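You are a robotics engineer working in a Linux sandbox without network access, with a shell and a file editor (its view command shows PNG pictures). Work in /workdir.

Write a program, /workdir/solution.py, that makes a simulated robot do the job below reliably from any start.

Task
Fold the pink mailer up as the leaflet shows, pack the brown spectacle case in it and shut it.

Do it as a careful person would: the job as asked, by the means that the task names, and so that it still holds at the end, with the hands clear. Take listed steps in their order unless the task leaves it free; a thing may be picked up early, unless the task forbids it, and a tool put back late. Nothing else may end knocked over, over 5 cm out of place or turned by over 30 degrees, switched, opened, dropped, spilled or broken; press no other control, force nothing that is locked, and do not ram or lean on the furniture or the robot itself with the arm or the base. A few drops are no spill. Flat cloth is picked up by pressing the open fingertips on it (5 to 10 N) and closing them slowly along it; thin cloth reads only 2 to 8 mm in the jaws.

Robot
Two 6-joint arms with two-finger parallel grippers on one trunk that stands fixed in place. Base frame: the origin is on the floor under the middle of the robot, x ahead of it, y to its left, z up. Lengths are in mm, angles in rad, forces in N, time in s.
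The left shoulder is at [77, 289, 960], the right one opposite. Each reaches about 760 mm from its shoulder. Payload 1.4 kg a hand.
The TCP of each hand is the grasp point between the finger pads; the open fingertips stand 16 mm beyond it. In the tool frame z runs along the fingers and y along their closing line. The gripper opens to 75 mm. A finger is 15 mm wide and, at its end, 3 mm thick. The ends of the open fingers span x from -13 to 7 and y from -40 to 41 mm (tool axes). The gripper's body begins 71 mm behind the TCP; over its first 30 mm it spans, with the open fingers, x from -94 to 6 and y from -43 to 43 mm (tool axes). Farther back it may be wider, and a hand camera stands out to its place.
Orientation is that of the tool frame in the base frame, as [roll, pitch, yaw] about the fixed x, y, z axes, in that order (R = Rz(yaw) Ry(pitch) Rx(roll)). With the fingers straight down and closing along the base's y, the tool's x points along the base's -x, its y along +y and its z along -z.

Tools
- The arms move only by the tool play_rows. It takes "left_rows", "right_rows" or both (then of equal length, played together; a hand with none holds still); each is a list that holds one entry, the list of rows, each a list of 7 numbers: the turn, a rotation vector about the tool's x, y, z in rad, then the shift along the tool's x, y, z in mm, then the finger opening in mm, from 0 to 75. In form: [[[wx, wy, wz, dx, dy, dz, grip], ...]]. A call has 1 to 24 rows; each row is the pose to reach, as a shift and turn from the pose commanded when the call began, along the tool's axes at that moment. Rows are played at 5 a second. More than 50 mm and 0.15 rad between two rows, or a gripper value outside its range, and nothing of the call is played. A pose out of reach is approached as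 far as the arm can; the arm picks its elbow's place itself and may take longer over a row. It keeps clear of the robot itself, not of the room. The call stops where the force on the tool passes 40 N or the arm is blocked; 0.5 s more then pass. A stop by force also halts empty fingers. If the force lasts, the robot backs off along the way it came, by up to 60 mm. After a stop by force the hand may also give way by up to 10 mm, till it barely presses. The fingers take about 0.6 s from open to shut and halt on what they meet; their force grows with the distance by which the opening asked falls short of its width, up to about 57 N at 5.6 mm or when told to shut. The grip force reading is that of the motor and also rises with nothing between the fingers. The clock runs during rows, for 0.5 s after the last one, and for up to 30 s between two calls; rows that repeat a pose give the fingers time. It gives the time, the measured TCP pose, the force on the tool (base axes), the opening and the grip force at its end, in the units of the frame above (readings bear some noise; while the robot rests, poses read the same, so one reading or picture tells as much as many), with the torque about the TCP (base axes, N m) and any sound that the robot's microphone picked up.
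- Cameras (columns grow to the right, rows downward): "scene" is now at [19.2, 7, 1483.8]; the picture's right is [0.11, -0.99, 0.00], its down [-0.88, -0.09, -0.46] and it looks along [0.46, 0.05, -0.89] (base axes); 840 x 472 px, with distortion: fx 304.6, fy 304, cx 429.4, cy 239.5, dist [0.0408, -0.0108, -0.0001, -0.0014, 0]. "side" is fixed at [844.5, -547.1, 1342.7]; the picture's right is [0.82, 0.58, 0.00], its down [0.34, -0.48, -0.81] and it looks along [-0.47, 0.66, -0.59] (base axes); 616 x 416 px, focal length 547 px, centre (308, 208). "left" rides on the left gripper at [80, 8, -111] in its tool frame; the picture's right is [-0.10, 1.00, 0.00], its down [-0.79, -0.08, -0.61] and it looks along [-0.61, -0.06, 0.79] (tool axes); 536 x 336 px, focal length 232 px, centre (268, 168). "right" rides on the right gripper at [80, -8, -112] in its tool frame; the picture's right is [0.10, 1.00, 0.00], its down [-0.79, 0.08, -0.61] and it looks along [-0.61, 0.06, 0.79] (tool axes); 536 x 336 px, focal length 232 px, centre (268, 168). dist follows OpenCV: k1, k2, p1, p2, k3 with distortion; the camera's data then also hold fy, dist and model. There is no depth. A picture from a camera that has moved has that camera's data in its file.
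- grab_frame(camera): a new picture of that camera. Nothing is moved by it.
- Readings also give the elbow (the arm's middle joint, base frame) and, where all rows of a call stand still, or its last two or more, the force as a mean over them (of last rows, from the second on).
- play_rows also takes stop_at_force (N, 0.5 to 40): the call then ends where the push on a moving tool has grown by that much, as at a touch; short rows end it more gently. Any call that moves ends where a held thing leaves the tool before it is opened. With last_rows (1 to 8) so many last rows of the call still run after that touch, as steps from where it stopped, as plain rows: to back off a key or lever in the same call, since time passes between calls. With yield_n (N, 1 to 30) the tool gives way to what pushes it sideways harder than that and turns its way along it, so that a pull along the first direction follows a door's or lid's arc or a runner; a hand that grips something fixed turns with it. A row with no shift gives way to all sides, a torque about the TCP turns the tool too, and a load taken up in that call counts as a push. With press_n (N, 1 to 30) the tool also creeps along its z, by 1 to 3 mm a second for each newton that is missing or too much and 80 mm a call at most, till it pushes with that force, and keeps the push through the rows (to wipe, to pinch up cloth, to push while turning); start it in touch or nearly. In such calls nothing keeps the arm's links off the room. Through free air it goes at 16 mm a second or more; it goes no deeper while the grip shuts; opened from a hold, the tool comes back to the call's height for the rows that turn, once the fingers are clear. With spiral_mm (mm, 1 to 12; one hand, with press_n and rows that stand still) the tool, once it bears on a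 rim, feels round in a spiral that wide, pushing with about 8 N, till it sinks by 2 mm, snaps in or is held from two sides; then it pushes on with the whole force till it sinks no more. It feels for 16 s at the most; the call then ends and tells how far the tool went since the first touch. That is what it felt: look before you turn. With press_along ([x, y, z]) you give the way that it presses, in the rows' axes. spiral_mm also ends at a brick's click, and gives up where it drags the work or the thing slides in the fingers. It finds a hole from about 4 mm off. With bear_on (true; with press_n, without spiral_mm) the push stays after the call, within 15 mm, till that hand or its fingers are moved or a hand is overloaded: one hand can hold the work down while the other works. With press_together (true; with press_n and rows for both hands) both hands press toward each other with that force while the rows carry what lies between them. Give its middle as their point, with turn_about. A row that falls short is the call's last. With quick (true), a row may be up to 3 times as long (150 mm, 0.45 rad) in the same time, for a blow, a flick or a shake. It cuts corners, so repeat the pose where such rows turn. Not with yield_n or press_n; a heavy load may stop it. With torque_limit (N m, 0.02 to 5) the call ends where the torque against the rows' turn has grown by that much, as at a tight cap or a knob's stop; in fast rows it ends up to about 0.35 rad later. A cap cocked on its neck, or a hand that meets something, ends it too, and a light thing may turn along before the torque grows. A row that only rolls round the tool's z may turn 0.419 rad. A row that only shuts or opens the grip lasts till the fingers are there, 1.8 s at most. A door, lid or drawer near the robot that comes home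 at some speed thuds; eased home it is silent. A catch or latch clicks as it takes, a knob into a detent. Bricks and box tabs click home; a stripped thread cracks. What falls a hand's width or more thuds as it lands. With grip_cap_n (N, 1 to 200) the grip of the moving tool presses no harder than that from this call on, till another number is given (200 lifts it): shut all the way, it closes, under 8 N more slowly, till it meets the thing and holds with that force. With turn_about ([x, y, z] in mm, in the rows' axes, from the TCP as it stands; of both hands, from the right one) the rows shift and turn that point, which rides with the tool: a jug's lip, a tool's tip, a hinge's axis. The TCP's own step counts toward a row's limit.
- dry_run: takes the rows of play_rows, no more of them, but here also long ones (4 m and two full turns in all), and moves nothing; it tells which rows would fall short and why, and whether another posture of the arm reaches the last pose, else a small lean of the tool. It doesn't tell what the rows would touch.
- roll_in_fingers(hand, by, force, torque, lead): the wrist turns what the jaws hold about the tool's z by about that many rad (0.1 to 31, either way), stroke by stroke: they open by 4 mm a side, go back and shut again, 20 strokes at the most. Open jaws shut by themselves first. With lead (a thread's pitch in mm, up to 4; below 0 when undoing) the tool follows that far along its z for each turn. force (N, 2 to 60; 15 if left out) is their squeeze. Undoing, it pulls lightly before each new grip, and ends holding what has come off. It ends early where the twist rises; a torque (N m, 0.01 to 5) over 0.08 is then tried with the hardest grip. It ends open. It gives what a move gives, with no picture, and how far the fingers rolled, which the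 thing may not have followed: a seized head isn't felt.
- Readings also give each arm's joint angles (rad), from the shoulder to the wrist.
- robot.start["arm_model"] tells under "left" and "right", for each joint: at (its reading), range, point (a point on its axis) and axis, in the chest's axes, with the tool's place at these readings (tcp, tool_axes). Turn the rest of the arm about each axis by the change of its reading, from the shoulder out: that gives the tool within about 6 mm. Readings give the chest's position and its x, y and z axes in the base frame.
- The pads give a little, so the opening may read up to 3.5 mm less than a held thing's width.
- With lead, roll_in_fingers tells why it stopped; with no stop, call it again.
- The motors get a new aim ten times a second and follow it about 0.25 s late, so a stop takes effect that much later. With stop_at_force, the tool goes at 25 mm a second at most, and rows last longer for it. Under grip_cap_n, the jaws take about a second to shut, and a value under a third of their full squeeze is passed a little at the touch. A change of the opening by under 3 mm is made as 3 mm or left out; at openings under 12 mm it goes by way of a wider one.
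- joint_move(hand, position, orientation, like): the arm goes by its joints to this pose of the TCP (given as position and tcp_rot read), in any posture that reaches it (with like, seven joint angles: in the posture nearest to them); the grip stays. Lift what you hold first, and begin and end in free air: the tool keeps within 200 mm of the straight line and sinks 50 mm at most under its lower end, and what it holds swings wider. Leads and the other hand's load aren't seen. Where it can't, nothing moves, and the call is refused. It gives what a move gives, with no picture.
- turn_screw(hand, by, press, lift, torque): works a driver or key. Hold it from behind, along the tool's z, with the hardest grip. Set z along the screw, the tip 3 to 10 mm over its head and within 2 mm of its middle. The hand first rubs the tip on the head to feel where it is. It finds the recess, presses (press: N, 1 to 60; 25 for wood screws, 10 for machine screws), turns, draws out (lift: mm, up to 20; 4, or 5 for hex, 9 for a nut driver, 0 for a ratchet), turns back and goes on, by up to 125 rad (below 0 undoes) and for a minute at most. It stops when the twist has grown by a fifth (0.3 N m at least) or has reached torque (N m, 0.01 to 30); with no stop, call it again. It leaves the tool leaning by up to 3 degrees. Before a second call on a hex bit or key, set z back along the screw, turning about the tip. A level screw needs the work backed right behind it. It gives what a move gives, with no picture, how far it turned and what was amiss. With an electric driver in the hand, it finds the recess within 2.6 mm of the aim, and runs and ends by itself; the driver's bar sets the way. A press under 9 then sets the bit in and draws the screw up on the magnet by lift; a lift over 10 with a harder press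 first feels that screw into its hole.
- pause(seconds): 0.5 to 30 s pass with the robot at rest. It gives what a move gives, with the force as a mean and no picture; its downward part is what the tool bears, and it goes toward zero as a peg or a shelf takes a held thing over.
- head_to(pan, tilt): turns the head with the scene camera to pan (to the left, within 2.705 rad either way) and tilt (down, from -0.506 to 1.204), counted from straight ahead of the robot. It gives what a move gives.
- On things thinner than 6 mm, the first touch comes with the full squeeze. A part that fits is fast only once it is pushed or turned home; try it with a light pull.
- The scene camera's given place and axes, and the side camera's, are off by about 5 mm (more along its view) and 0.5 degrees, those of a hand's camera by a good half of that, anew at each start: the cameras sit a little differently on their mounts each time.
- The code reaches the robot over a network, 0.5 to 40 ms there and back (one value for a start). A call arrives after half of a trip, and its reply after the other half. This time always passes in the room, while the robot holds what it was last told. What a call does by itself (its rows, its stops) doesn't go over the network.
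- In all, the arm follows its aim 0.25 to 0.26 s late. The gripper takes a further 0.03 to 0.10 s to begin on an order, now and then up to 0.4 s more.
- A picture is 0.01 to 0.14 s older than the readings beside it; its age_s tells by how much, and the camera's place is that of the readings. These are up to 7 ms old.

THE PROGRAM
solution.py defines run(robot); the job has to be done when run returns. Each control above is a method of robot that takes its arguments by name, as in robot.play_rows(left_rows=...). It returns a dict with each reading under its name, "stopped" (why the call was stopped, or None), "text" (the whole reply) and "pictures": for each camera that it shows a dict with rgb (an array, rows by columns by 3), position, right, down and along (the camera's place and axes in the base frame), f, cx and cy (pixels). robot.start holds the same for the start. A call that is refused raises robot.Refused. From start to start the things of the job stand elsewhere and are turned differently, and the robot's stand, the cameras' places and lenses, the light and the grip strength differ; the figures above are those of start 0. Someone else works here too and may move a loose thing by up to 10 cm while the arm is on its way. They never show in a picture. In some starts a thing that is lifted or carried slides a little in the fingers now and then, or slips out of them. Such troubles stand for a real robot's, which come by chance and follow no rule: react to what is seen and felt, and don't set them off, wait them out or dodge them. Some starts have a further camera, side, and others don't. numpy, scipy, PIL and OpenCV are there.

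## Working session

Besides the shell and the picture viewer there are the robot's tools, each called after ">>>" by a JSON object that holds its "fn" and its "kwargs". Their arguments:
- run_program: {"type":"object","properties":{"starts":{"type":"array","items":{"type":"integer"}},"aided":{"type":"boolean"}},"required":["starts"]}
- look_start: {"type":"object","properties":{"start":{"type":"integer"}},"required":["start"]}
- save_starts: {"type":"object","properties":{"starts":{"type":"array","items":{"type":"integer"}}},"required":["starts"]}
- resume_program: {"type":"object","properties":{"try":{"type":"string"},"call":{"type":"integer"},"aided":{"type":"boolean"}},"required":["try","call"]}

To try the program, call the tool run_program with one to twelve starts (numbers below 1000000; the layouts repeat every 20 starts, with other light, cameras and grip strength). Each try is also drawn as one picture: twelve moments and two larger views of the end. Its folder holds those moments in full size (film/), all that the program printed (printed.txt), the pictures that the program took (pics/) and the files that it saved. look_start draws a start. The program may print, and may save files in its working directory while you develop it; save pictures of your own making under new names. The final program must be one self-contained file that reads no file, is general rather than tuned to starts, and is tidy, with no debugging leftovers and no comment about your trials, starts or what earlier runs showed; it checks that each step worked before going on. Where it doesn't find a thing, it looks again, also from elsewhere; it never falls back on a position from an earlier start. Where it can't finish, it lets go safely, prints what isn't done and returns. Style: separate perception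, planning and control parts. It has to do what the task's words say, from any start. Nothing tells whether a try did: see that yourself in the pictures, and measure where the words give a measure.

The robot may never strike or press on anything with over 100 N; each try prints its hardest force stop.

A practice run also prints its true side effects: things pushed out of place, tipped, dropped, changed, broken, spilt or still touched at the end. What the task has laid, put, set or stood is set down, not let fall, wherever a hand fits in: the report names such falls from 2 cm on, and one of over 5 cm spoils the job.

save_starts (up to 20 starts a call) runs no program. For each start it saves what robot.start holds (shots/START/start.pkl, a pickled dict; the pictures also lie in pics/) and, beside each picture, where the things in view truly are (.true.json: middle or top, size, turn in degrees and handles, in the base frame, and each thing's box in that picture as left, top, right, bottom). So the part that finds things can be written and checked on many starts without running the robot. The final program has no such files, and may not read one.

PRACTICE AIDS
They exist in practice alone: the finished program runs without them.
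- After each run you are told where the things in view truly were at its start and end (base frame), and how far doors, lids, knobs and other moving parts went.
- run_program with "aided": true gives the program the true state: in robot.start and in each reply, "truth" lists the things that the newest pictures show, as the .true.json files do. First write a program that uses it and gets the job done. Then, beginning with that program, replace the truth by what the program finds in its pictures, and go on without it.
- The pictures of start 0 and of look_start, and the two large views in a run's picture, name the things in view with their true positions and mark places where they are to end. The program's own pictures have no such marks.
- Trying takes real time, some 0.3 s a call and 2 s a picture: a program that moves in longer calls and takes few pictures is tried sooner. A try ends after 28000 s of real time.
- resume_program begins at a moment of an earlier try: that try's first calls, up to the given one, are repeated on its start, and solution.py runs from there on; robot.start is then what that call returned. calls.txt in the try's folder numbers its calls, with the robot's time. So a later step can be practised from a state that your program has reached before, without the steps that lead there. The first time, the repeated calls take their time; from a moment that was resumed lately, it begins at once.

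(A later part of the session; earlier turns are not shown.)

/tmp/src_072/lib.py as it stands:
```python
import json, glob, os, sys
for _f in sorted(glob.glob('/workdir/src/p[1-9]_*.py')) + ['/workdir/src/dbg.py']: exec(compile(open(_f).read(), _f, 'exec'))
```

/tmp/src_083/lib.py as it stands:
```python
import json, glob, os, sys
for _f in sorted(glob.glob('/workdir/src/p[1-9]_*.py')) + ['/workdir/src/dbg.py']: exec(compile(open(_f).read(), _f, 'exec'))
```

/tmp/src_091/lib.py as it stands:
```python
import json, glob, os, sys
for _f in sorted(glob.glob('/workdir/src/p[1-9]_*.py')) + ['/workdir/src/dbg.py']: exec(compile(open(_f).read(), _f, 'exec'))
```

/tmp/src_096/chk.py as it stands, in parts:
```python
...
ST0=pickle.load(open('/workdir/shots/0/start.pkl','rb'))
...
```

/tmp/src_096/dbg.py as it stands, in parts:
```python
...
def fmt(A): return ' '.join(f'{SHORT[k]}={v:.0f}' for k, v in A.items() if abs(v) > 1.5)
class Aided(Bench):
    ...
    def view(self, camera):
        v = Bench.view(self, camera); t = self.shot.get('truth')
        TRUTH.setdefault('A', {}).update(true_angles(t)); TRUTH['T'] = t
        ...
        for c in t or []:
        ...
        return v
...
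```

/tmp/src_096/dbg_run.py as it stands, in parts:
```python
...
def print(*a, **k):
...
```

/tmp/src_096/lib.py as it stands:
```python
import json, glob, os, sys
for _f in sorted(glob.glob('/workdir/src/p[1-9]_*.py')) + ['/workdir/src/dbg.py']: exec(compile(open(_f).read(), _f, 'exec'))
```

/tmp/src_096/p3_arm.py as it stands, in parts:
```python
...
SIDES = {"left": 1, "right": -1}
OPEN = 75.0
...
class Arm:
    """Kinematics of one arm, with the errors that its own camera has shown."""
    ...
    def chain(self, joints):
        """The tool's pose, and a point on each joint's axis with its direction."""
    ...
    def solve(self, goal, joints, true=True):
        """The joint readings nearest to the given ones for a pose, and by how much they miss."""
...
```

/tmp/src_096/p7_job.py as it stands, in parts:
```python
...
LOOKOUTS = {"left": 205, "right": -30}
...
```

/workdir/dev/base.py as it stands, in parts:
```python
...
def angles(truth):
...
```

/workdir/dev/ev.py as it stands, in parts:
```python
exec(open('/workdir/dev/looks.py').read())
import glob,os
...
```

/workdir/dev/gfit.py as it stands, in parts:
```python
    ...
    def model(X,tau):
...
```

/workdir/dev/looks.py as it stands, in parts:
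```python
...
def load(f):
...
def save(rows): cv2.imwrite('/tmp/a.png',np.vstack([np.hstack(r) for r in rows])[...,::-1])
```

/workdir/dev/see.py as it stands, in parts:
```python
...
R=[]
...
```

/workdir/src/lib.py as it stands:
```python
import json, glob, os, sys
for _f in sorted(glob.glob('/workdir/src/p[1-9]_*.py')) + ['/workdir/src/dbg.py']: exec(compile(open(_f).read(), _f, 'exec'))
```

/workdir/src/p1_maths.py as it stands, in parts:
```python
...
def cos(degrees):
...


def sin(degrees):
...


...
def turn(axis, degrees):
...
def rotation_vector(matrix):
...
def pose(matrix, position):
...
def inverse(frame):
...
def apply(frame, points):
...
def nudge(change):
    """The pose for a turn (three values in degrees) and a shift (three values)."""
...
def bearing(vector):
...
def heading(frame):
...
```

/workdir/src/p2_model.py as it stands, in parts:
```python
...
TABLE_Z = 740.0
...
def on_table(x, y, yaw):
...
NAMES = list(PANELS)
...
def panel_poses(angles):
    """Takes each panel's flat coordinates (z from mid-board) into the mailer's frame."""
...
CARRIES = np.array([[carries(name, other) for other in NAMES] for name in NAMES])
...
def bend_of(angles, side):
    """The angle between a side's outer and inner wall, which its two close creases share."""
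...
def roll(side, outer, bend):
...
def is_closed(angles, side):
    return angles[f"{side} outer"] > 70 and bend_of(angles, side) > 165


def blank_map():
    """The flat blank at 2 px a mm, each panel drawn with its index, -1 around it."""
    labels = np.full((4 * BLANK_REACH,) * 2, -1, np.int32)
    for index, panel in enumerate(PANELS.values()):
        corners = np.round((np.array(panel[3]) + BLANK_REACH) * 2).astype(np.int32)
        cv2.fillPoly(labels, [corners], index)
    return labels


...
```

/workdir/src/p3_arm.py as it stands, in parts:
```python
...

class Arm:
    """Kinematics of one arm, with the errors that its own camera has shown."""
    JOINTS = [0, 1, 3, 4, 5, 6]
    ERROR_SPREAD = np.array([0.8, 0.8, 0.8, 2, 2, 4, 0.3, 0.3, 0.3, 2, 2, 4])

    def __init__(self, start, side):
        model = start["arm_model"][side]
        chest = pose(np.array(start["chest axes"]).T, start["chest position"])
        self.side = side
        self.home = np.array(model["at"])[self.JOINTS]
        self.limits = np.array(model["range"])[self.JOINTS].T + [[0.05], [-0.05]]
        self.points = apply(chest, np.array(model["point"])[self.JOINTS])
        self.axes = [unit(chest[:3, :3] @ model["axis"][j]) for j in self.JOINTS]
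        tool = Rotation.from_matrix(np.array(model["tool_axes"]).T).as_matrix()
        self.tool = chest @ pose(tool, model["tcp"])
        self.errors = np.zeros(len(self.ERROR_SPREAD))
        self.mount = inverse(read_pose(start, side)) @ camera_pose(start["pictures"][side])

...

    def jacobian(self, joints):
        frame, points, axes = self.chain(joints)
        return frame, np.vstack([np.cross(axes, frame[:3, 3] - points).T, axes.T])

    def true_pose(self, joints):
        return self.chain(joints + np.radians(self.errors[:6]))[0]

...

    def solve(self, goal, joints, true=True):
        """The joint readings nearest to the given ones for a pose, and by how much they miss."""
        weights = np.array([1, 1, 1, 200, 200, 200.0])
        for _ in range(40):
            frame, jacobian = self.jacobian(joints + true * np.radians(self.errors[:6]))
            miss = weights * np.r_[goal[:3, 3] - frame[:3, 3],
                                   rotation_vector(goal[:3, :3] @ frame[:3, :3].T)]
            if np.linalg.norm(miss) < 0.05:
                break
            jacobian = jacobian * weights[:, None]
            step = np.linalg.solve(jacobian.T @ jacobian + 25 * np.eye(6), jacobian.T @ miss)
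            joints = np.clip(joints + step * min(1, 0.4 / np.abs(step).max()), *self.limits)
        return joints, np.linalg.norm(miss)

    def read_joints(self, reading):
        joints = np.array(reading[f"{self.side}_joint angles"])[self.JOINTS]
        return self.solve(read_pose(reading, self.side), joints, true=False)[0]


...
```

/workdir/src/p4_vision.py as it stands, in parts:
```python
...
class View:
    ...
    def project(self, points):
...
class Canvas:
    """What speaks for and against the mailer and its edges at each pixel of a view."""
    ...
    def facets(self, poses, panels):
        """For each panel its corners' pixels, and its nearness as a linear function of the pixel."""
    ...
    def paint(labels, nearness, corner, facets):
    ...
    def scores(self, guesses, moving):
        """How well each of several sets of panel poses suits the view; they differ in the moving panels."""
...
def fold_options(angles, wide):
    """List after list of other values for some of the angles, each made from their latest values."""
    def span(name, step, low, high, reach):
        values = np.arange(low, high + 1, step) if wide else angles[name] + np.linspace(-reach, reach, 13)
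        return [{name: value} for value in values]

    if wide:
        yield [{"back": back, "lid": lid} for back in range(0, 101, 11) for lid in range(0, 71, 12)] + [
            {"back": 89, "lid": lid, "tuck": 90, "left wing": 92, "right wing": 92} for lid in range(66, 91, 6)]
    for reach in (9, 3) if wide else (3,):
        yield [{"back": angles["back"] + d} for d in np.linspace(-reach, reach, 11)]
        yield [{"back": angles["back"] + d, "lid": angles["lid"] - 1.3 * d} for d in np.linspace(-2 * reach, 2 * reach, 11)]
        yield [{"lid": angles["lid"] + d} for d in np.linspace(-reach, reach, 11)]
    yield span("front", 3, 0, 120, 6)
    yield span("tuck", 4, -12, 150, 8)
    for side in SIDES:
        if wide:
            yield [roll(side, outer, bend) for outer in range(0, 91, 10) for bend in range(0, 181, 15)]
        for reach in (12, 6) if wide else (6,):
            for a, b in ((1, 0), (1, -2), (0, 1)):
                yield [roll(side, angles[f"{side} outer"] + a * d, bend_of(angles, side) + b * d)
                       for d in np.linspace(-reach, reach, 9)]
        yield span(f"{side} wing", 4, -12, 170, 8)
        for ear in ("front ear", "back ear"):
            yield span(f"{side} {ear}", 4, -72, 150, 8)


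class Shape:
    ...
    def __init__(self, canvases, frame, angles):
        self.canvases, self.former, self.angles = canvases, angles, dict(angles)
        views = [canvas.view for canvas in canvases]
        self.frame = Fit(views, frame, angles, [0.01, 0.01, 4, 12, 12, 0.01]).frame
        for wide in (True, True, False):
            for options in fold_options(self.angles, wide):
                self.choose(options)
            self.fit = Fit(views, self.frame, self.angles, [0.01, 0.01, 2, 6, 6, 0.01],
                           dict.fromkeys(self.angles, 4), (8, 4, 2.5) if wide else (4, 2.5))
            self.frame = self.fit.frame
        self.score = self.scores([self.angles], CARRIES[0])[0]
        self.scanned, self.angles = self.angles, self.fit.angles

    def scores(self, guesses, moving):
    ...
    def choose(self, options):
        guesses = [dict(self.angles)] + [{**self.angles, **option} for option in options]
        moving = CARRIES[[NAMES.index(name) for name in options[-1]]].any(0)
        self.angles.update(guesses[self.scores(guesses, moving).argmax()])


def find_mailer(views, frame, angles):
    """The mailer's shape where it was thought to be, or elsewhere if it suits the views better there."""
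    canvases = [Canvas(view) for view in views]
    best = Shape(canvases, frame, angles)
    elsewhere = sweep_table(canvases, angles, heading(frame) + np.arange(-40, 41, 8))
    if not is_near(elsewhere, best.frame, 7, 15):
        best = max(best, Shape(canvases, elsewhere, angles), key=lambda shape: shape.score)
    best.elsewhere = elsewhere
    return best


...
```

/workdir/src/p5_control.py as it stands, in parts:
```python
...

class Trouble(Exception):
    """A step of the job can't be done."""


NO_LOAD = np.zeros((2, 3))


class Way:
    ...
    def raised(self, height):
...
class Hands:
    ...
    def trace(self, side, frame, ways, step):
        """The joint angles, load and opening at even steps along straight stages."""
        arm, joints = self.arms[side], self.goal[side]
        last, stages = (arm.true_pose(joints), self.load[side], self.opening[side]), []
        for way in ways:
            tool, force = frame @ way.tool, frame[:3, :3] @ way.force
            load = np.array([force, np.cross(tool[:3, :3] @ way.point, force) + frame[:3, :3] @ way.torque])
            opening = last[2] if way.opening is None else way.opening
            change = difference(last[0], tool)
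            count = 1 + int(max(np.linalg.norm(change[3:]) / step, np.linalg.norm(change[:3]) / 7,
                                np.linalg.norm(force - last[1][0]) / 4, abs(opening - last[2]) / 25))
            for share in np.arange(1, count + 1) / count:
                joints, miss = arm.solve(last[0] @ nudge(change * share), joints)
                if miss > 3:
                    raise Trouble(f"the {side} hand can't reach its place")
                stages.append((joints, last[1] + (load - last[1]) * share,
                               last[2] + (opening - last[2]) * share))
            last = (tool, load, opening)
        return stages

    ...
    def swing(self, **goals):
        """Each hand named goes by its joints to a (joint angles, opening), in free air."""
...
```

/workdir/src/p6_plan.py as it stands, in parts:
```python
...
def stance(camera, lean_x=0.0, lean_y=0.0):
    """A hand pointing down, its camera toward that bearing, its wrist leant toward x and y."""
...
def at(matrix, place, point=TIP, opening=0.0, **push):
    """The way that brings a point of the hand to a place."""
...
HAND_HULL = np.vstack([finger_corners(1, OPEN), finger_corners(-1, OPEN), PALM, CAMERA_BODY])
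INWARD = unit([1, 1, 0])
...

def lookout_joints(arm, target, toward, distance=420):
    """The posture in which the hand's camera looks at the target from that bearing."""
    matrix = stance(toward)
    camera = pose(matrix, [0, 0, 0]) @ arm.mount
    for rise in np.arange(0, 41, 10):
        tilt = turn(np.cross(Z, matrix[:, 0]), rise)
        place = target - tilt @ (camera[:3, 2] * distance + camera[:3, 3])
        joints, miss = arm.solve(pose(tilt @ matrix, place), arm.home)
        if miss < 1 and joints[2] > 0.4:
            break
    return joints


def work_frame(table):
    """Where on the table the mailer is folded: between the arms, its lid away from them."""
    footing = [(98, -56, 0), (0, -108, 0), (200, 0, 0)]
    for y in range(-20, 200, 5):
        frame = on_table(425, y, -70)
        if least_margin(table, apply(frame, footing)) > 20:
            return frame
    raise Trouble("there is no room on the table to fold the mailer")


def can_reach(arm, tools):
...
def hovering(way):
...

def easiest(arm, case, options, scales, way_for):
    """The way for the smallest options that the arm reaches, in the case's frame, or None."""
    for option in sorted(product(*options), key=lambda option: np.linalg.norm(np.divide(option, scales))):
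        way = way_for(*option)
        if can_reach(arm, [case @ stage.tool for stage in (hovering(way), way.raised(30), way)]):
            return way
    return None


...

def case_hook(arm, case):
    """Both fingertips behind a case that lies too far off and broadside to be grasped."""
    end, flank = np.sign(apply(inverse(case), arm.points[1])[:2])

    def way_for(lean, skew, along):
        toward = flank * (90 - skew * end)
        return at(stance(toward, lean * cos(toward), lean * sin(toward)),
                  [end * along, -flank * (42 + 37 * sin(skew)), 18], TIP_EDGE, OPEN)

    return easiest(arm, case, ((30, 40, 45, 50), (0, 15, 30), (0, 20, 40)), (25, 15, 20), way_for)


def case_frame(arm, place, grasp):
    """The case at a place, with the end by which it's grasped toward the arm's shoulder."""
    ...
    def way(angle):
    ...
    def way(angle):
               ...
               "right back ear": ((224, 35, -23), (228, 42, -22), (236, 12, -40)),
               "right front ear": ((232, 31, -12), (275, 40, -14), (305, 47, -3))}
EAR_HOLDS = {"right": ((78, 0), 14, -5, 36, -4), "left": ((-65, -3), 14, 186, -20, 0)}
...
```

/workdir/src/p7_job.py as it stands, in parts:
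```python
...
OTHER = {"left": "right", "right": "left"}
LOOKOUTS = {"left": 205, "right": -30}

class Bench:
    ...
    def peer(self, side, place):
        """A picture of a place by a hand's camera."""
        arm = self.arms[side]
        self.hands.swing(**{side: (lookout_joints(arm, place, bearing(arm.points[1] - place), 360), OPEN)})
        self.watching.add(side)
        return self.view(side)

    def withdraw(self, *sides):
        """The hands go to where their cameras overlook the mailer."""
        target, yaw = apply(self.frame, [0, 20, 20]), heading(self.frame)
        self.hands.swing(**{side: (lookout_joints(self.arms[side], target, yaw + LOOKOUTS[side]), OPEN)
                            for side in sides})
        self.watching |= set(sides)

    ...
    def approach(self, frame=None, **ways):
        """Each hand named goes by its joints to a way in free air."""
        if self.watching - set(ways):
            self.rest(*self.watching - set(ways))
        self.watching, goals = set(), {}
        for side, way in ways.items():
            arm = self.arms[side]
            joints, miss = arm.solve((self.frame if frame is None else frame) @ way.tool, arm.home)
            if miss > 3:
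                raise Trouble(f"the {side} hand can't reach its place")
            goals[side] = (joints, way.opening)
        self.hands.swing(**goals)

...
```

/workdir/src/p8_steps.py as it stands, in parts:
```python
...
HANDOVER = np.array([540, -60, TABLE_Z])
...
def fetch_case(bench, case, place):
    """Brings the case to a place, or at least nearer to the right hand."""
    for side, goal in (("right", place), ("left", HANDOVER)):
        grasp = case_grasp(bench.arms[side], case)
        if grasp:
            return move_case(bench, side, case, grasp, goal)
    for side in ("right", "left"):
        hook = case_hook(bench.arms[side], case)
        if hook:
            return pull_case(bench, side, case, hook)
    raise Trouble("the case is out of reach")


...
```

```bash
cd /workdir; sed -n 30,78p src/chk.py; cat src/dry.py; cat dev/t/g8.py
```

```text
def check(F,ways,angles,q0=None,ignore=()):
    """ways {side: Way in box frame} -> dict of clearances"""
    out={};geo={};q={}
    pts=place_points(panel_poses(angles),PL,PP)
    for s,w in ways.items():
        arm=ARMS[s];q[s],miss=arm.solve(F@w.tool,(q0 or Q0)[s]);ch=arm.chain(q[s]);op=w.opening or 0
        out[s[0]+'lim']=np.degrees(min((q[s]-arm.limits[0]).min(),(arm.limits[1]-q[s]).min(),2.95-q[s][2],q[s][2]-.35)) if miss<1 else -miss
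        P=apply(F@w.tool,np.vstack([p for p,_ in parts(s,op)]));C,R=spheres(ch);geo[s]=(P,C,R,op,F@w.tool)
        beam=lambda p:np.linalg.norm(np.maximum(np.c_[p[:,0]-185,p[:,2]-845],0),axis=1)+np.minimum(np.maximum(p[:,0]-185,p[:,2]-845),0)
        out[s[0]+'beam']=min(beam(P).min(),(beam(C)-R).min())
        leaf=lambda p:np.maximum((545+max(F[1,3]+20,0)*1.05+.5*(p[:,2]-740)-p@INWARD)*.9,p[:,2]-1060)
        out[s[0]+'leaf']=min(leaf(P).min(),(leaf(C)-R).min())
        loc=apply(inverse(F@w.tool),P);out[s[0]+'tab']=min(P[loc[:,2]<-10,2].min(),(C[:,2]-R).min())-740
        d=np.minimum(sdist(s,op,w.tool,pts,(0 if w.point[1]>0 else 1) if getattr(w,'skip',0) else None),(np.linalg.norm(apply(F,pts)[:,None]-C,axis=2)-R).min(1))-1.4
        for i,n in enumerate(NAMES):
            if n not in ignore and n!='base' and abs(pts[PL==i,2]).max()>4 and d[PL==i].min()<8: out[s[0]+':'+n]=d[PL==i].min()
    if len(geo)==2:
        a,b=geo['left'],geo['right']
        out['arms']=min(sdist('left',a[3],a[4],b[0]).min(),sdist('right',b[3],b[4],a[0]).min(),(sdist('left',a[3],a[4],b[1])-b[2]).min(),(sdist('right',b[3],b[4],a[1])-a[2]).min(),(np.linalg.norm(a[1][:,None]-b[1],axis=2)-a[2][:,None]-b[2]).min())
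    return out,q
ARMS={s:Arm(ST0,s) for s in SIDES};Q0={s:ARMS[s].home for s in SIDES}
def report(name,frames,steps,ignore=()):
    """steps: list of (ways, angles)"""
    print('==',name)
    for F in frames:
        worst={};q=None
        for k,(ways,angles) in enumerate(steps):
            o,qq=check(F,ways,angles,q,ignore);q={**Q0,**(q or {}),**qq}
            for key,v in o.items():
                if key not in worst or v<worst[key][0]: worst[key]=(v,k)
        print(f'  ({F[0,3]:.0f},{F[1,3]:.0f},{heading(F):.0f})',' '.join(f'{key}={v:.0f}@{k}' for key,(v,k) in worst.items() if v<25))
from scipy.optimize import minimize
FR=[on_table(410,-25,-70),on_table(425,85,-70)]
def margin(frames,steps,ignore,cap=22):
    v=[]
    for F in frames:
        q=None
        for ways,angles in steps:
            o,qq=check(F,ways,angles,q,ignore);q={**Q0,**(q or {}),**qq}
            v+=[x*(2.5 if ':' in k else 2 if 'tab' in k else 1) for k,x in o.items() if not any(k.endswith(i) for i in ignore)]
    v=np.minimum(np.array(v),cap+20);return -6*np.log(np.exp(-np.maximum(v,-60)/6).sum())
def optimise(name,build,x0,scale,ignore=(),frames=None,n=120,pen=lambda x:0):
    frames=frames or FR;x=np.array(x0,float);sc=np.array(scale,float);rng=np.random.default_rng(0)
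    f=lambda x:margin(frames,build(x),ignore)-pen(x);best=f(x);s=1.
    for k in range(n):
        y=x+sc*s*rng.normal(size=len(x))*(rng.random(len(x))<.5);v=f(y)
        if v>best:x,best,s=y,v,min(s*1.3,1.5)
        else:s=max(s*.95,.25)
    report(f'{name} {x.round(0).astype(int).tolist()} {best:.0f}',frames,build(x),ignore);return x
exec(open('/workdir/src/chk.py').read())
import inspect
def checkq(F,q,ops,angles):
    out={};geo={};pts=place_points(panel_poses(angles),PL,PP)
    for s in q:
        arm=ARMS[s];ch=arm.chain(q[s]);op=ops[s];T=ch[0]
        out[s[0]+'lim']=np.degrees(min((q[s]-arm.limits[0]).min(),(arm.limits[1]-q[s]).min(),2.95-q[s][2],q[s][2]-.35))
        P=apply(T,np.vstack([p for p,_ in parts(s,op)]));C,R=spheres(ch);geo[s]=(P,C,R,op,T)
        beam=lambda p:np.linalg.norm(np.maximum(np.c_[p[:,0]-185,p[:,2]-845],0),axis=1)+np.minimum(np.maximum(p[:,0]-185,p[:,2]-845),0)
        out[s[0]+'beam']=min(beam(P).min(),(beam(C)-R).min())
        leaf=lambda p:np.maximum((545+max(F[1,3]+20,0)*1.05+.5*(p[:,2]-740)-p@INWARD)*.9,p[:,2]-1060)
        out[s[0]+'leaf']=min(leaf(P).min(),(leaf(C)-R).min())
        loc=apply(inverse(T),P);out[s[0]+'tab']=min(P[loc[:,2]<-10,2].min(),(C[:,2]-R).min())-740
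        d=np.minimum(sdist(s,op,inverse(F)@T,pts),(np.linalg.norm(apply(F,pts)[:,None]-C,axis=2)-R).min(1))-1.4
        for i,n in enumerate(NAMES):
            if abs(pts[PL==i,2]).max()>4: out[s[0]+':'+SHORT[n]]=d[PL==i].min()
    a,b=geo['left'],geo['right']
    out['arms']=min(sdist('left',a[3],a[4],b[0]).min(),sdist('right',b[3],b[4],a[0]).min(),(sdist('left',a[3],a[4],b[1])-b[2]).min(),(sdist('right',b[3],b[4],a[1])-a[2]).min(),(np.linalg.norm(a[1][:,None]-b[1],axis=2)-a[2][:,None]-b[2]).min())
    return out
class DryHands(Hands):
    def joints(s,side): return s.goal[side] if hasattr(s,'goal') else s.arms[side].home
    def width(s,side): return s.opening[side] or getattr(s,'fakew',50)
    def on_step(s,*a): pass
    def play(s,paths,**o):
        fr=[f for f in inspect.stack(0) if 'p8_' in f.filename or 'p9_' in f.filename];key=(fr[0].function,fr[0].lineno) if fr else ('?',0)
        if key!=s.key: s.flush();s.key=key
        n=max(map(len,paths.values()))
        for k in range(n):
            for side,p in paths.items(): s.goal[side],s.load[side],s.opening[side]=p[max((k+1)*len(p)//n-1,0)]
            s.n+=1
            if k%2 and k<n-1: continue
            A={**s.b.angles,**(fr[0].frame.f_locals.get('rests',{}) if fr else {})}
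            for kk,v in checkq(s.b.frame,s.goal,s.opening,A).items():
                if kk[0] in [x[0] for x in paths] or kk=='arms':
                    if kk not in s.worst or v<s.worst[kk][0]: s.worst[kk]=(v,s.n)
    def flush(s):
        t=' '.join(f'{k}={v:.0f}@{n}' for k,(v,n) in s.worst.items() if v<(8 if ':' in k else 12 if 'tab' in k or 'lim' in k else 20))
        if t: print(f'  {s.key[0]}:{s.key[1]} n{s.n}',t)
        s.worst={};s.n=0
class Dry(Bench):
    def __init__(b,F,angles):
        b.hands=h=DryHands(type('R',(),dict(start=ST0)));h.b=b;h.key=None;h.worst={};h.n=0;b.arms=h.arms;b.frame=F;b.angles=dict(angles);b.watching=set(SIDES);b.entries={}
        t=apply(F,[0,20,20])
        for s in SIDES: h.goal[s]=lookout_joints(b.arms[s],t,heading(F)+LOOKOUTS[s])
    def look(b,*a,**k):
        b.angles.update(getattr(b,'after',{}));b.withdraw(*SIDES);b.hands.flush()
def rep(*a,**k): pass
def dry(f,angles,*a,after={},frames=None,**k):
    for F in frames or [on_table(410,-20,-74),on_table(428,90,-68)]:
        print(f'== {f.__name__} {a} ({F[0,3]:.0f},{F[1,3]:.0f},{heading(F):.0f})');b=Dry(F,{**dict.fromkeys(NAMES[1:],0),**angles});b.after=after
        try: f(b,*a,**k)
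        except Trouble as e: print('TROUBLE',e,b.hands.key)
        b.hands.flush()
def zs(b): pass
exec(open('/workdir/src/dry.py').read())
A={'front':90,'back':90,'tuck':33,'lid':38,'left wing':94,'right wing':94}
for s in SIDES: A.update({f'{s} outer':90,f'{s} top':87,f'{s} inner':92,f'{s} front ear':90,f'{s} back ear':90})
print((turn(X,32)@flanking('right',35))[:,1])
FR=[on_table(416,61,-83),on_table(398,0,-87)]
dry(fold_tuck,A,frames=FR)
A['tuck']=60
dry(shut_lid,A,frames=FR)
for l,r in zip(*tuck_in_ways(A)): print(r.place().round(),r.force.round(1),l.opening.round(),l.force.round(1))
```

```bash
cd /workdir; cat > dev/t/i3.py <<'E'
exec(open('/workdir/src/chk.py').read())
arms={s:Arm(ST0,s) for s in SIDES}
def lk(arm,target,toward,distance,ahead,rise):
    m=stance(toward);cam=pose(m,[0,0,0])@arm.mount;ax=np.cross(Z,m[:,0]);t=turn(ax,rise+ahead)
    place=target-turn(ax,rise)@cam[:3,2]*distance-t@cam[:3,3]
    return arm.solve(pose(t@m,place),arm.home)
for s,bs in (('left',(205,190,175)),('right',(-30,-15,0))):
  for b in bs:
    for dist,ahead,rise in ((420,0,0),(430,10,0),(430,18,0),(480,12,0),(430,12,10)):
        out=[]
        for F in (on_table(425,-20,-70),on_table(425,88,-70),on_table(398,0,-87),on_table(420,90,-81)):
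            q,miss=lk(arms[s],apply(F,[0,20,50]),heading(F)+b,dist,ahead,rise);T,ax,_=arms[s].chain(q);pts=np.vstack([apply(T,HAND_HULL),ax[3:]])
            out.append(f"m{miss:.0f} q{np.min([q-arms[s].limits[0],arms[s].limits[1]-q]):.2f} z{pts[:,2].min()-740:.0f} d{(pts@INWARD).max():.0f} r{np.linalg.norm(pts[:,:2],axis=1).min():.0f}")
        print(s[0],b,dist,ahead,rise,' | '.join(out))
E
python3 dev/t/i3.py
```

```text
l 205 420 0 0 m13 q0.00 z254 d389 r298 | m0 q0.02 z256 d464 r339 | m7 q0.00 z255 d430 r324 | m0 q0.01 z256 d493 r369
l 205 430 10 0 m0 q0.06 z279 d388 r294 | m0 q0.08 z279 d465 r340 | m0 q0.03 z279 d429 r323 | m0 q0.04 z279 d493 r370
l 205 430 18 0 m0 q0.16 z293 d388 r295 | m0 q0.15 z293 d465 r341 | m0 q0.11 z293 d428 r323 | m0 q0.09 z293 d493 r370
l 205 480 12 0 m23 q0.00 z323 d395 r293 | m25 q0.00 z322 d476 r348 | m39 q0.00 z323 d449 r340 | m42 q0.00 z323 d517 r392
l 205 430 12 10 m0 q0.43 z250 d388 r274 | m0 q0.35 z250 d465 r334 | m0 q0.34 z250 d443 r324 | m0 q0.28 z250 d503 r371
l 190 420 0 0 m24 q0.00 z253 d436 r343 | m1 q0.00 z256 d509 r387 | m24 q0.00 z253 d486 r371 | m9 q0.00 z255 d542 r404
l 190 430 10 0 m0 q0.00 z279 d432 r335 | m0 q0.02 z279 d508 r387 | m20 q0.00 z278 d491 r370 | m16 q0.00 z278 d549 r407
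l 190 430 18 0 m0 q0.09 z293 d431 r336 | m0 q0.06 z293 d507 r386 | m8 q0.00 z293 d491 r364 | m12 q0.00 z293 d550 r405
l 190 480 12 0 m50 q0.00 z325 d453 r354 | m54 q0.00 z324 d538 r413 | m101 q0.00 z337 d526 r407 | m95 q0.00 z334 d591 r449
l 190 430 12 10 m0 q0.36 z250 d445 r331 | m0 q0.25 z250 d521 r385 | m0 q0.20 z250 d519 r363 | m0 q0.15 z250 d571 r407
l 175 420 0 0 m51 q0.00 z253 d491 r402 | m17 q0.00 z254 d564 r418 | m61 q0.00 z255 d540 r412 | m33 q0.00 z254 d602 r439
l 175 430 10 0 m42 q0.00 z279 d495 r400 | m29 q0.00 z278 d572 r424 | m100 q0.00 z292 d552 r428 | m71 q0.00 z283 d617 r456
l 175 430 18 0 m23 q0.00 z294 d494 r391 | m31 q0.00 z293 d575 r424 | m151 q0.00 z336 d564 r442 | m98 q0.00 z307 d628 r466
l 175 480 12 0 m170 q0.00 z379 d542 r432 | m143 q0.00 z356 d626 r480 | m115 q0.00 z355 d590 r459 | m203 q0.00 z354 d648 r482
l 175 430 12 10 m0 q0.21 z250 d518 r378 | m0 q0.09 z250 d594 r421 | m4 q0.00 z250 d582 r402 | m18 q0.00 z249 d645 r453
r -30 420 0 0 m49 q0.00 z251 d312 r418 | m68 q0.00 z254 d418 r428 | m7 q0.00 z254 d250 r329 | m154 q0.00 z267 d371 r367
r -30 430 10 0 m56 q0.00 z279 d313 r420 | m61 q0.00 z284 d407 r423 | m0 q0.03 z278 d247 r327 | m80 q0.00 z287 d376 r373
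r -30 430 18 0 m49 q0.00 z295 d309 r416 | m119 q0.00 z297 d377 r393 | m0 q0.11 z292 d248 r327 | m23 q0.00 z293 d350 r349
r -30 480 12 0 m161 q0.00 z384 d318 r452 | m103 q0.00 z338 d377 r412 | m40 q0.00 z322 d238 r345 | m128 q0.00 z351 d377 r392
r -30 430 12 10 m0 q0.12 z249 d243 r400 | m0 q0.16 z249 d319 r377 | m0 q0.34 z249 d195 r329 | m0 q0.32 z249 d288 r332
r -15 420 0 0 m136 q0.00 z283 d384 r486 | m95 q0.00 z252 d424 r441 | m25 q0.00 z251 d288 r375 | m81 q0.00 z256 d418 r431
r -15 430 10 0 m104 q0.00 z304 d371 r484 | m82 q0.00 z274 d411 r430 | m23 q0.00 z276 d286 r374 | m47 q0.00 z281 d408 r427
r -15 430 18 0 m74 q0.00 z309 d360 r471 | m96 q0.15 z282 d394 r411 | m11 q0.00 z292 d281 r368 | m120 q0.03 z296 d382 r402
r -15 480 12 0 m175 q0.10 z343 d321 r468 | m106 q0.00 z319 d386 r434 | m109 q0.00 z339 d295 r414 | m100 q0.00 z334 d378 r418
r -15 430 12 10 m66 q0.00 z253 d308 r467 | m84 q0.00 z266 d403 r464 | m0 q0.20 z249 d230 r366 | m0 q0.10 z249 d326 r382
r 0 420 0 0 m133 q0.09 z260 d371 r472 | m87 q0.00 z242 d427 r443 | m67 q0.00 z254 d339 r418 | m93 q0.00 z251 d424 r441
r 0 430 10 0 m142 q0.13 z285 d363 r469 | m86 q0.00 z260 d415 r432 | m128 q0.00 z302 d357 r442 | m80 q0.00 z271 d411 r429
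r 0 430 18 0 m142 q0.14 z297 d354 r461 | m80 q0.00 z271 d406 r421 | m128 q0.00 z325 d358 r446 | m113 q0.13 z287 d399 r416
r 0 480 12 0 m159 q0.13 z330 d338 r477 | m106 q0.00 z300 d394 r441 | m135 q0.00 z360 d336 r458 | m106 q0.00 z316 d387 r434
r 0 430 12 10 m119 q0.00 z271 d352 r520 | m104 q0.15 z240 d394 r452 | m9 q0.00 z248 d273 r407 | m60 q0.00 z261 d404 r465
```

```bash
cd /workdir/src; python3 - <<'E'
def sub(f,a,b):
    s=open(f).read(); assert a in s,(f,a[:60]); open(f,'w').write(s.replace(a,b,1))
def cut(f,a,z,b):
    s=open(f).read(); i=s.index(a); j=s.index(z,i+1); open(f,'w').write(s[:i]+b+s[j:])
open('/workdir/dev/ed.py','w').write('''def sub(f,a,b):
    s=open(f).read(); assert a in s,(f,a[:60]); open(f,'w').write(s.replace(a,b,1))
def cut(f,a,z,b):
    s=open(f).read(); i=s.index(a); j=s.index(z,i+1) if z else len(s); open(f,'w').write(s[:i]+b+s[j:])
''')
cut('p3_arm.py','    def jacobian','    def true_pose','''    def jacobian(self, joints, point=0 * X):
        frame, points, axes = self.chain(joints)
        return frame, np.vstack([np.cross(axes, apply(frame, point) - points).T, axes.T])

''')
cut('p3_arm.py','    def solve','    def read_joints','''    def solve(self, goal, joints, true=True, point=0 * X, lever=200.0):
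        """The joint readings nearest to the given ones for a pose, and by how much they miss.

        The miss is that of a point of the hand, with its turn counted at the end of a lever.
        """
        weights, limits = np.repeat([1, lever], 3), self.limits if true else self.ranges
        for _ in range(40):
            frame, jacobian = self.jacobian(joints + true * np.radians(self.errors[:6]), point)
            miss = weights * np.r_[apply(goal, point) - apply(frame, point),
                                   rotation_vector(goal[:3, :3] @ frame[:3, :3].T)]
            jacobian, stopped = jacobian * weights[:, None], np.zeros(6, bool)
            for _ in range(3):
                step = np.linalg.solve(jacobian.T @ jacobian + np.diag(25 + 1e9 * stopped), jacobian.T @ miss)
                stopped |= np.where(step < 0, joints <= limits[0], joints >= limits[1])
            if np.abs(step).max() < 5e-5:
                break
            joints = np.clip(joints + step * min(1, 0.4 / np.abs(step).max()), *limits)
        return joints, np.linalg.norm(miss)

    def reach(self, goal, point, joints):
        """The joint readings for a pose; at the arm's limits the hand turns a little about the point."""
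        joints, miss = self.solve(goal, joints, point=point)
        if miss > 0.5:
            joints, miss = self.solve(goal, joints, point=point, lever=14)
        if miss > 3:
            raise Trouble(f"the {self.side} hand can't reach its place")
        return joints

''')
sub('p3_arm.py','''        self.limits = np.array(model["range"])[self.JOINTS].T + [[0.05], [-0.05]]
''','''        self.ranges = np.array(model["range"])[self.JOINTS].T
        self.limits = self.ranges + [[0.05, 0.05, 0.2, 0.05, 0.05, 0.05], [-0.05] * 6]
''')
sub('p3_arm.py','class Arm:','''class Trouble(Exception):
    """A step of the job can't be done."""


class Arm:''')
sub('p5_control.py','''

class Trouble(Exception):
    """A step of the job can't be done."""

''','\n')
cut('p5_control.py','                joints, miss = arm.solve(last[0]','                stages.append','                joints = arm.reach(last[0] @ nudge(change * share), way.point, joints)\n')
cut('p7_job.py','            arm = self.arms[side]\n            joints, miss = arm.solve((self.frame','        self.hands.swing(**goals)','''            arm, tool = self.arms[side], (self.frame if frame is None else frame) @ way.tool
            goals[side] = (arm.reach(tool, way.point, arm.home), way.opening)
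''')
cut('p6_plan.py','def lookout_joints','def work_frame','''def lookout_joints(arm, target, toward, distance, near, steepest):
    """The posture in which the hand's camera looks at the target from that bearing.

    The picture begins so near before the target, which keeps the most of it clear of the fingers.
    """
    out = np.array([cos(toward), sin(toward), 0])
    for slant in range(steepest, 80, 5):
        eye = target + distance * (out * sin(slant) + Z * cos(slant))
        lean = bearing([eye[2] - TABLE_Z, distance * sin(slant) - near])
        matrix = stance(toward, *out[:2] * lean)
        joints, miss = arm.solve(pose(matrix, eye - matrix @ arm.mount[:3, 3]), arm.home)
        if miss < 1 and joints[2] > 0.4:
            break
    return joints


''')
cut('p7_job.py','        self.hands.swing(**{side: (lookout_joints(arm, place','        self.watching.add','''        joints = lookout_joints(arm, place, bearing(arm.points[1] - place), 360, 190, 38)
        self.hands.swing(**{side: (joints, OPEN)})
''')
cut('p7_job.py','    def withdraw','        self.watching |= set','''    def lookout(self, side):
        near = 150 if is_closed(self.angles, side) else 255
        return lookout_joints(self.arms[side], apply(self.frame, [0, 25, 50]),
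                              heading(self.frame) + LOOKOUTS[side], 420, near, 44)

    def withdraw(self, *sides):
        """The hands go to where their cameras overlook the mailer."""
        self.hands.swing(**{side: (self.lookout(side), OPEN) for side in sides})
''')
sub('p7_job.py','"left": 205, "right": -30','"left": 198, "right": -28')
sub('dry.py',"lookout_joints(b.arms[s],t,heading(F)+LOOKOUTS[s])","b.lookout(s)")
cut('p6_plan.py','def easiest','def case_hook','''def easiest(options, scales, way_for, usable):
    """The usable way with the smallest options, or None."""
    ordered = sorted(product(*options), key=lambda option: np.linalg.norm(np.divide(option, scales)))
    return next(filter(usable, (way_for(*option) for option in ordered)), None)


def can_come_down(arm, frame, way):
    return can_reach(arm, [frame @ stage.tool for stage in (hovering(way), way.raised(30), way)])


def case_grasp(arm, case, place=None):
    """The jaws across the case, the wrist leaning toward its nearer end, so as to reach the place too."""
    end, flank = np.sign(apply(inverse(case), arm.points[1])[:2])

    def way_for(lean, tilt, along):
        matrix = turn(X, -flank * tilt) @ stance(90 - 90 * end, end * lean)
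        return at(matrix, [end * along, 0, 5 + 40 * sin(tilt) + max(lean - 33, 0) / 2], opening=OPEN)

    def usable(way):
        return can_come_down(arm, case, way) and (
            place is None or can_come_down(arm, case_frame(arm, place, way), way))

    return easiest(((0, 15, 30, 40, 47), (0, 6, 12), (0, 20, 40, 55)), (25, 8, 22), way_for, usable)


''')
sub('p6_plan.py',"    return easiest(arm, case, ((30, 40, 45, 50), (0, 15, 30), (0, 20, 40)), (25, 15, 20), way_for)","""    return easiest(((30, 40, 45, 50), (0, 15, 30), (0, 20, 40)), (25, 15, 20), way_for,
                   lambda way: can_come_down(arm, case, way))""")
sub('p8_steps.py','''(("right", place), ("left", HANDOVER)):
        grasp = case_grasp(bench.arms[side], case)''','''(("right", place), ("right", HANDOVER), ("left", HANDOVER)):
        grasp = case_grasp(bench.arms[side], case, goal)''')
# model: settled
sub('p2_model.py','def blank_map','''def locked(angles):
    """The angles that closed side walls hold fast."""
    closed = [side for side in ("left", "right") if is_closed(angles, side)]
    fast = {"front": 90.5, "back": 90} if len(closed) == 2 else {}
    for side in closed:
        fast.update({**roll(side, 90, 179), f"{side} front ear": 90, f"{side} back ear": 90})
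    return fast


def blank_map''')
sub('p2_model.py','bend_of(angles, side) > 165','bend_of(angles, side) > 158')
cut('p4_vision.py','    if wide:\n        yield [{"back": back','    yield span("front"','''    if "back" not in locked(angles):
        if wide:
            yield [{"back": back, "lid": lid} for back in range(0, 106, 7) for lid in (0, 20)]
        for reach in (8, 3) if wide else (3,):
            for a, b in ((1, 0), (2, -2.6)):
                yield [{"back": angles["back"] + a * d, "lid": angles["lid"] + b * d}
                       for d in np.linspace(-reach, reach, 11)]
    elif wide:
        yield [{"lid": lid, "tuck": tuck} for lid in range(-10, 91, 5) for tuck in range(0, 97, 16)]
    yield span("lid", 2, -14, 92, 3)
''')
sub('p4_vision.py','span("tuck", 4, -12, 150, 8)','span("tuck", 4, -12, 112, 8)')
sub('p4_vision.py','4, -12, 170, 8','4, -12, 112, 8')
cut('p4_vision.py','        guesses = [dict(self.angles)] +','def find_mailer','''        guesses = [{**self.angles, **option} for option in [{}, *options]]
        guesses = np.unique([list({**guess, **locked(guess)}.values()) for guess in guesses], axis=0)
        moving = CARRIES[1:][np.ptp(guesses, axis=0) > 0].any(0)
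        guesses = [dict(zip(self.angles, guess)) for guess in guesses]
        self.angles.update(guesses[self.scores(guesses, moving).argmax() if moving.any() else 0])


''')
sub('p4_vision.py','dict.fromkeys(self.angles, 4),','{name: 4 for name in self.angles if name not in locked(self.angles)},')
E
cd ..; export OMP_NUM_THREADS=1 OPENBLAS_NUM_THREADS=1; time python3 dev/ev.py '084_start6/look*' '091*/look*' '09[2-9]*/look*'; ls runs/099_start22/pics | head -8; cat runs/099_start22/pics/$(ls runs/099_start22/pics | grep json | sed -n 6p) | head -c 600
```

```text
084s6.14 6s mv [ -7  27 -14] dF [ 0 -3  2] 0.85 5864 LBE 81>64:88 RFE 84>84:1 RBE 80>80:61
084s6.16 6s mv [ -2 -77  32] dF [0 0 1] 0.80 6394 LI 21>21:3
084s6.19 3s mv [ 0  0 -3] dF [0 0 0] 0.89 6634 RI 178>178:170
084s6.21 4s mv [-18  21 -22] dF [ 0 -1  1] 0.86 6898 RI 178>181:171 RFE 114>102:0
084s6.23 3s mv [-4 -4  9] dF [0 0 0] 0.88 6328 RI 181>182:173
084s6.24 3s mv [-3 -4  8] dF [-1  0  0] 0.89 6427 RI 182>182:173
091s1.18 4s mv [ 0 12  5] dF [ 0 -1 -1] 0.85 4376 LI 57>179:154
091s1.26 3s mv [13 -5  8] dF [ 0  0 -1] 0.88 3174 RI 179>179:148
091s1.27 2s mv [ 2 -8 51] dF [ 0  0 -3] 0.76 1879 tuck 57>60:88 LW 94>94:81
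092s1.26 6s mv [  3   0 -97] dF [0 0 1] 0.76 3529 RI 179>179:142
093s1.26 5s mv [  3   5 -89] dF [ 0  0 -1] 0.82 2678 LI 179>179:97 LFE 90>90:107
096s1.27 5s mv [  4   3 -90] dF [0 0 0] 0.78 2464 LI 179>179:85 LFE 90>90:105
097s1.26 2s mv [ 1 -3  2] dF [ 0  0 -2] 0.76 2747 LW 94>94:81
097s1.27 2s mv [ 4 -1  8] dF [ 0 -1 -1] 0.88 2554 LW 94>94:79
098s1.26 3s mv [-1 -2 -1] dF [0 0 0] 0.81 2916 LI 179>179:156
098s1.27 3s mv [ 0 -1 -2] dF [ 0 -1  0] 0.91 3510 tuck 70>96:105 LI 179>179:156 RI 179>179:132
098s1.28 3s mv [0 0 0] dF [ 0 -1  0] 0.86 3273 LI 179>179:143
099s23.01 3s mv [1 4 1] dF [ 0 -1 -2] 0.78 4926 tuck 0>-0:98 LO 0>-0:72 LFE 0>-0:100 LW 0>0:12
099s23.10 3s mv [0 2 0] dF [0 0 0] 0.81 6949 tuck 0>0:-10
099s23.13 3s mv [ 0 -1  0] dF [0 1 0] 0.83 5813 LI 23>23:12
099s23.14 3s mv [0 0 0] dF [0 1 0] 0.85 5734 RFE -39>82:-1
099s23.15 3s mv [ -2 -24 -16] dF [0 1 0] 0.87 6078 LI 24>24:11
099s23.16 3s mv [-1  0 -6] dF [0 1 1] 0.89 5872 LI 24>24:16
099s23.20 3s mv [-1 -2 -3] dF [0 1 1] 0.89 5847 RFE 81>81:-3
099s23.22 3s mv [ 0 -1 -5] dF [0 1 1] 0.85 5839 LI 24>24:16 RFE 81>81:-2
74 t 3.3 dF90 [0.3 0.9 1.5]
E front -0/2 back -0/2 lid 0/2 tuck 0/6 LO 1/2 LI -1/12 LFE 0/6 LBE 0/4 LW 1/4 RO 0/3 RI -0/7 RFE 0/5 RBE 0/1 RW -1/5
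G front 0/4 back -1/3 lid 1/5 tuck 1/7 LO 1/6 LI -0/15 LFE 0/9 LBE 0/3 LW 0/12 RO -0/4 RI -0/9 RFE 0/5 RBE 0/3 RW -1/9
000_left.json
000_left.png
000_right.json
000_right.png
000_scene.json
000_scene.png
000_side.json
000_side.png
{"position": [221.7, 221.5, 995.6], "right": [0.8831, 0.4644, 0.0671], "down": [0.3524, -0.7509, 0.5585], "along": [0.3097, -0.4696, -0.8268], "f": 232.2, "cx": 268.0, "cy": 168.0, "age_s": 0.029}
real	2m5.261s
user	4m6.122s
sys	0m0.773s
```

```bash
cd /workdir; python3 dev/see.py 099s23.01r 099s23.01m 099s23.20r 099s23.20m; grep -h "click" runs/*/out.txt | cut -c1-150 | sort | uniq -c | sort -rn | head -5
```

```text
      1   !! t833 ['heard: click, click']
      1   !! t806 ['heard: click, click']
      1   !! t787 ['heard: click, click']
      1   !! t725 ['heard: click, click']
      1   !! t722 ['heard: click, click']
```

View /tmp/a.png

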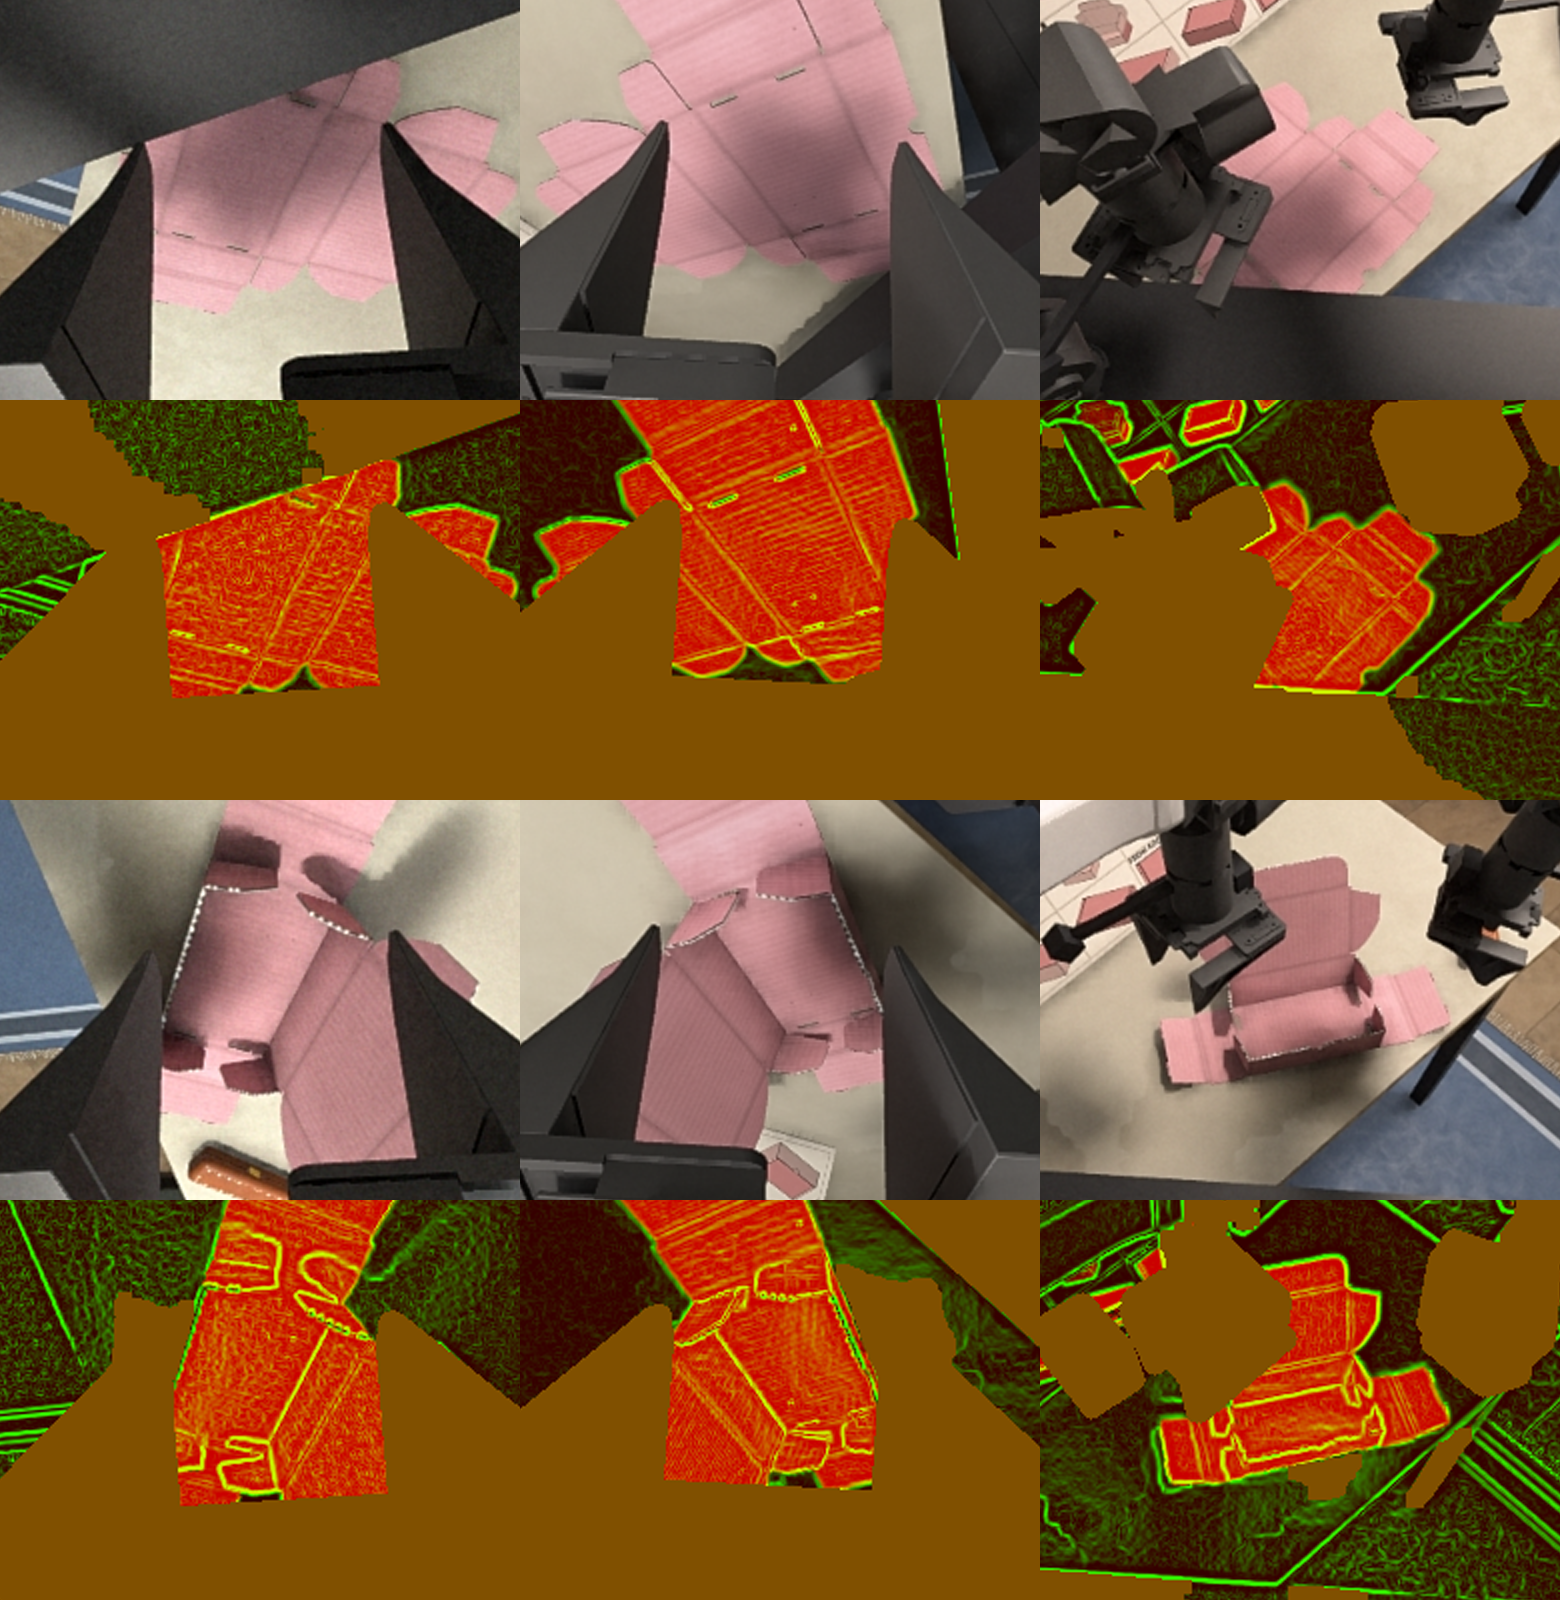

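```bash
cd /workdir; cat > dev/t/i4.py <<'E'
exec(open('/workdir/dev/looks.py').read())
d,vs=load('/workdir/runs/099_start23/look20.pkl');C=[Canvas(v) for v in vs];F=d['frame'];A=d['angles'];print(fmt(A))
n='right front ear';vals=np.arange(-12,100,4)
for c in C:
    s=c.scores([F@panel_poses({**A,n:v}) for v in vals],CARRIES[NAMES.index(n)]);print((s-s.min()).round().astype(int))
R=[]
for c in C:
    sh=c.region.shape;lab=c.paint(np.zeros(sh,np.uint8),np.zeros(sh,np.float32),(0,0),c.facets(F@panel_poses(A),range(17)))[0]
    p=c.view.project(apply(F,[90,-20,25])).astype(int);sl=np.s_[p[1]-40:p[1]+40,p[0]-40:p[0]+40]
    im=cv2.resize(c.view.picture['rgb'][sl],None,fx=6,fy=6,interpolation=0);L=cv2.resize(lab[sl],None,fx=6,fy=6,interpolation=0)
    im[(L!=np.roll(L,1,0))|(L!=np.roll(L,1,1))]=(0,255,0);R.append(im)
save([R])
E
python3 dev/t/i4.py
```

```text
front=88 back=68 LI=24 LFE=79 LBE=82 LW=-6 RI=18 RFE=81 RBE=82
[ 9  9  9  9  9  9  9  9  9  9  9  9  9  5  2  1  2  2  0  0  3  9 12 16 16 20 12  6]
[18 25 22  7  1  1  3  4  2  5  9 10 10 10 12 11 11 11 13 18 20 22 17  3  5  1  0  1]
[ 4  8  9  4  1  0  1  1  2  1  1  2  3  4  7  7  7  9  9  9 11  8 12 17 18 19 16 14]
```

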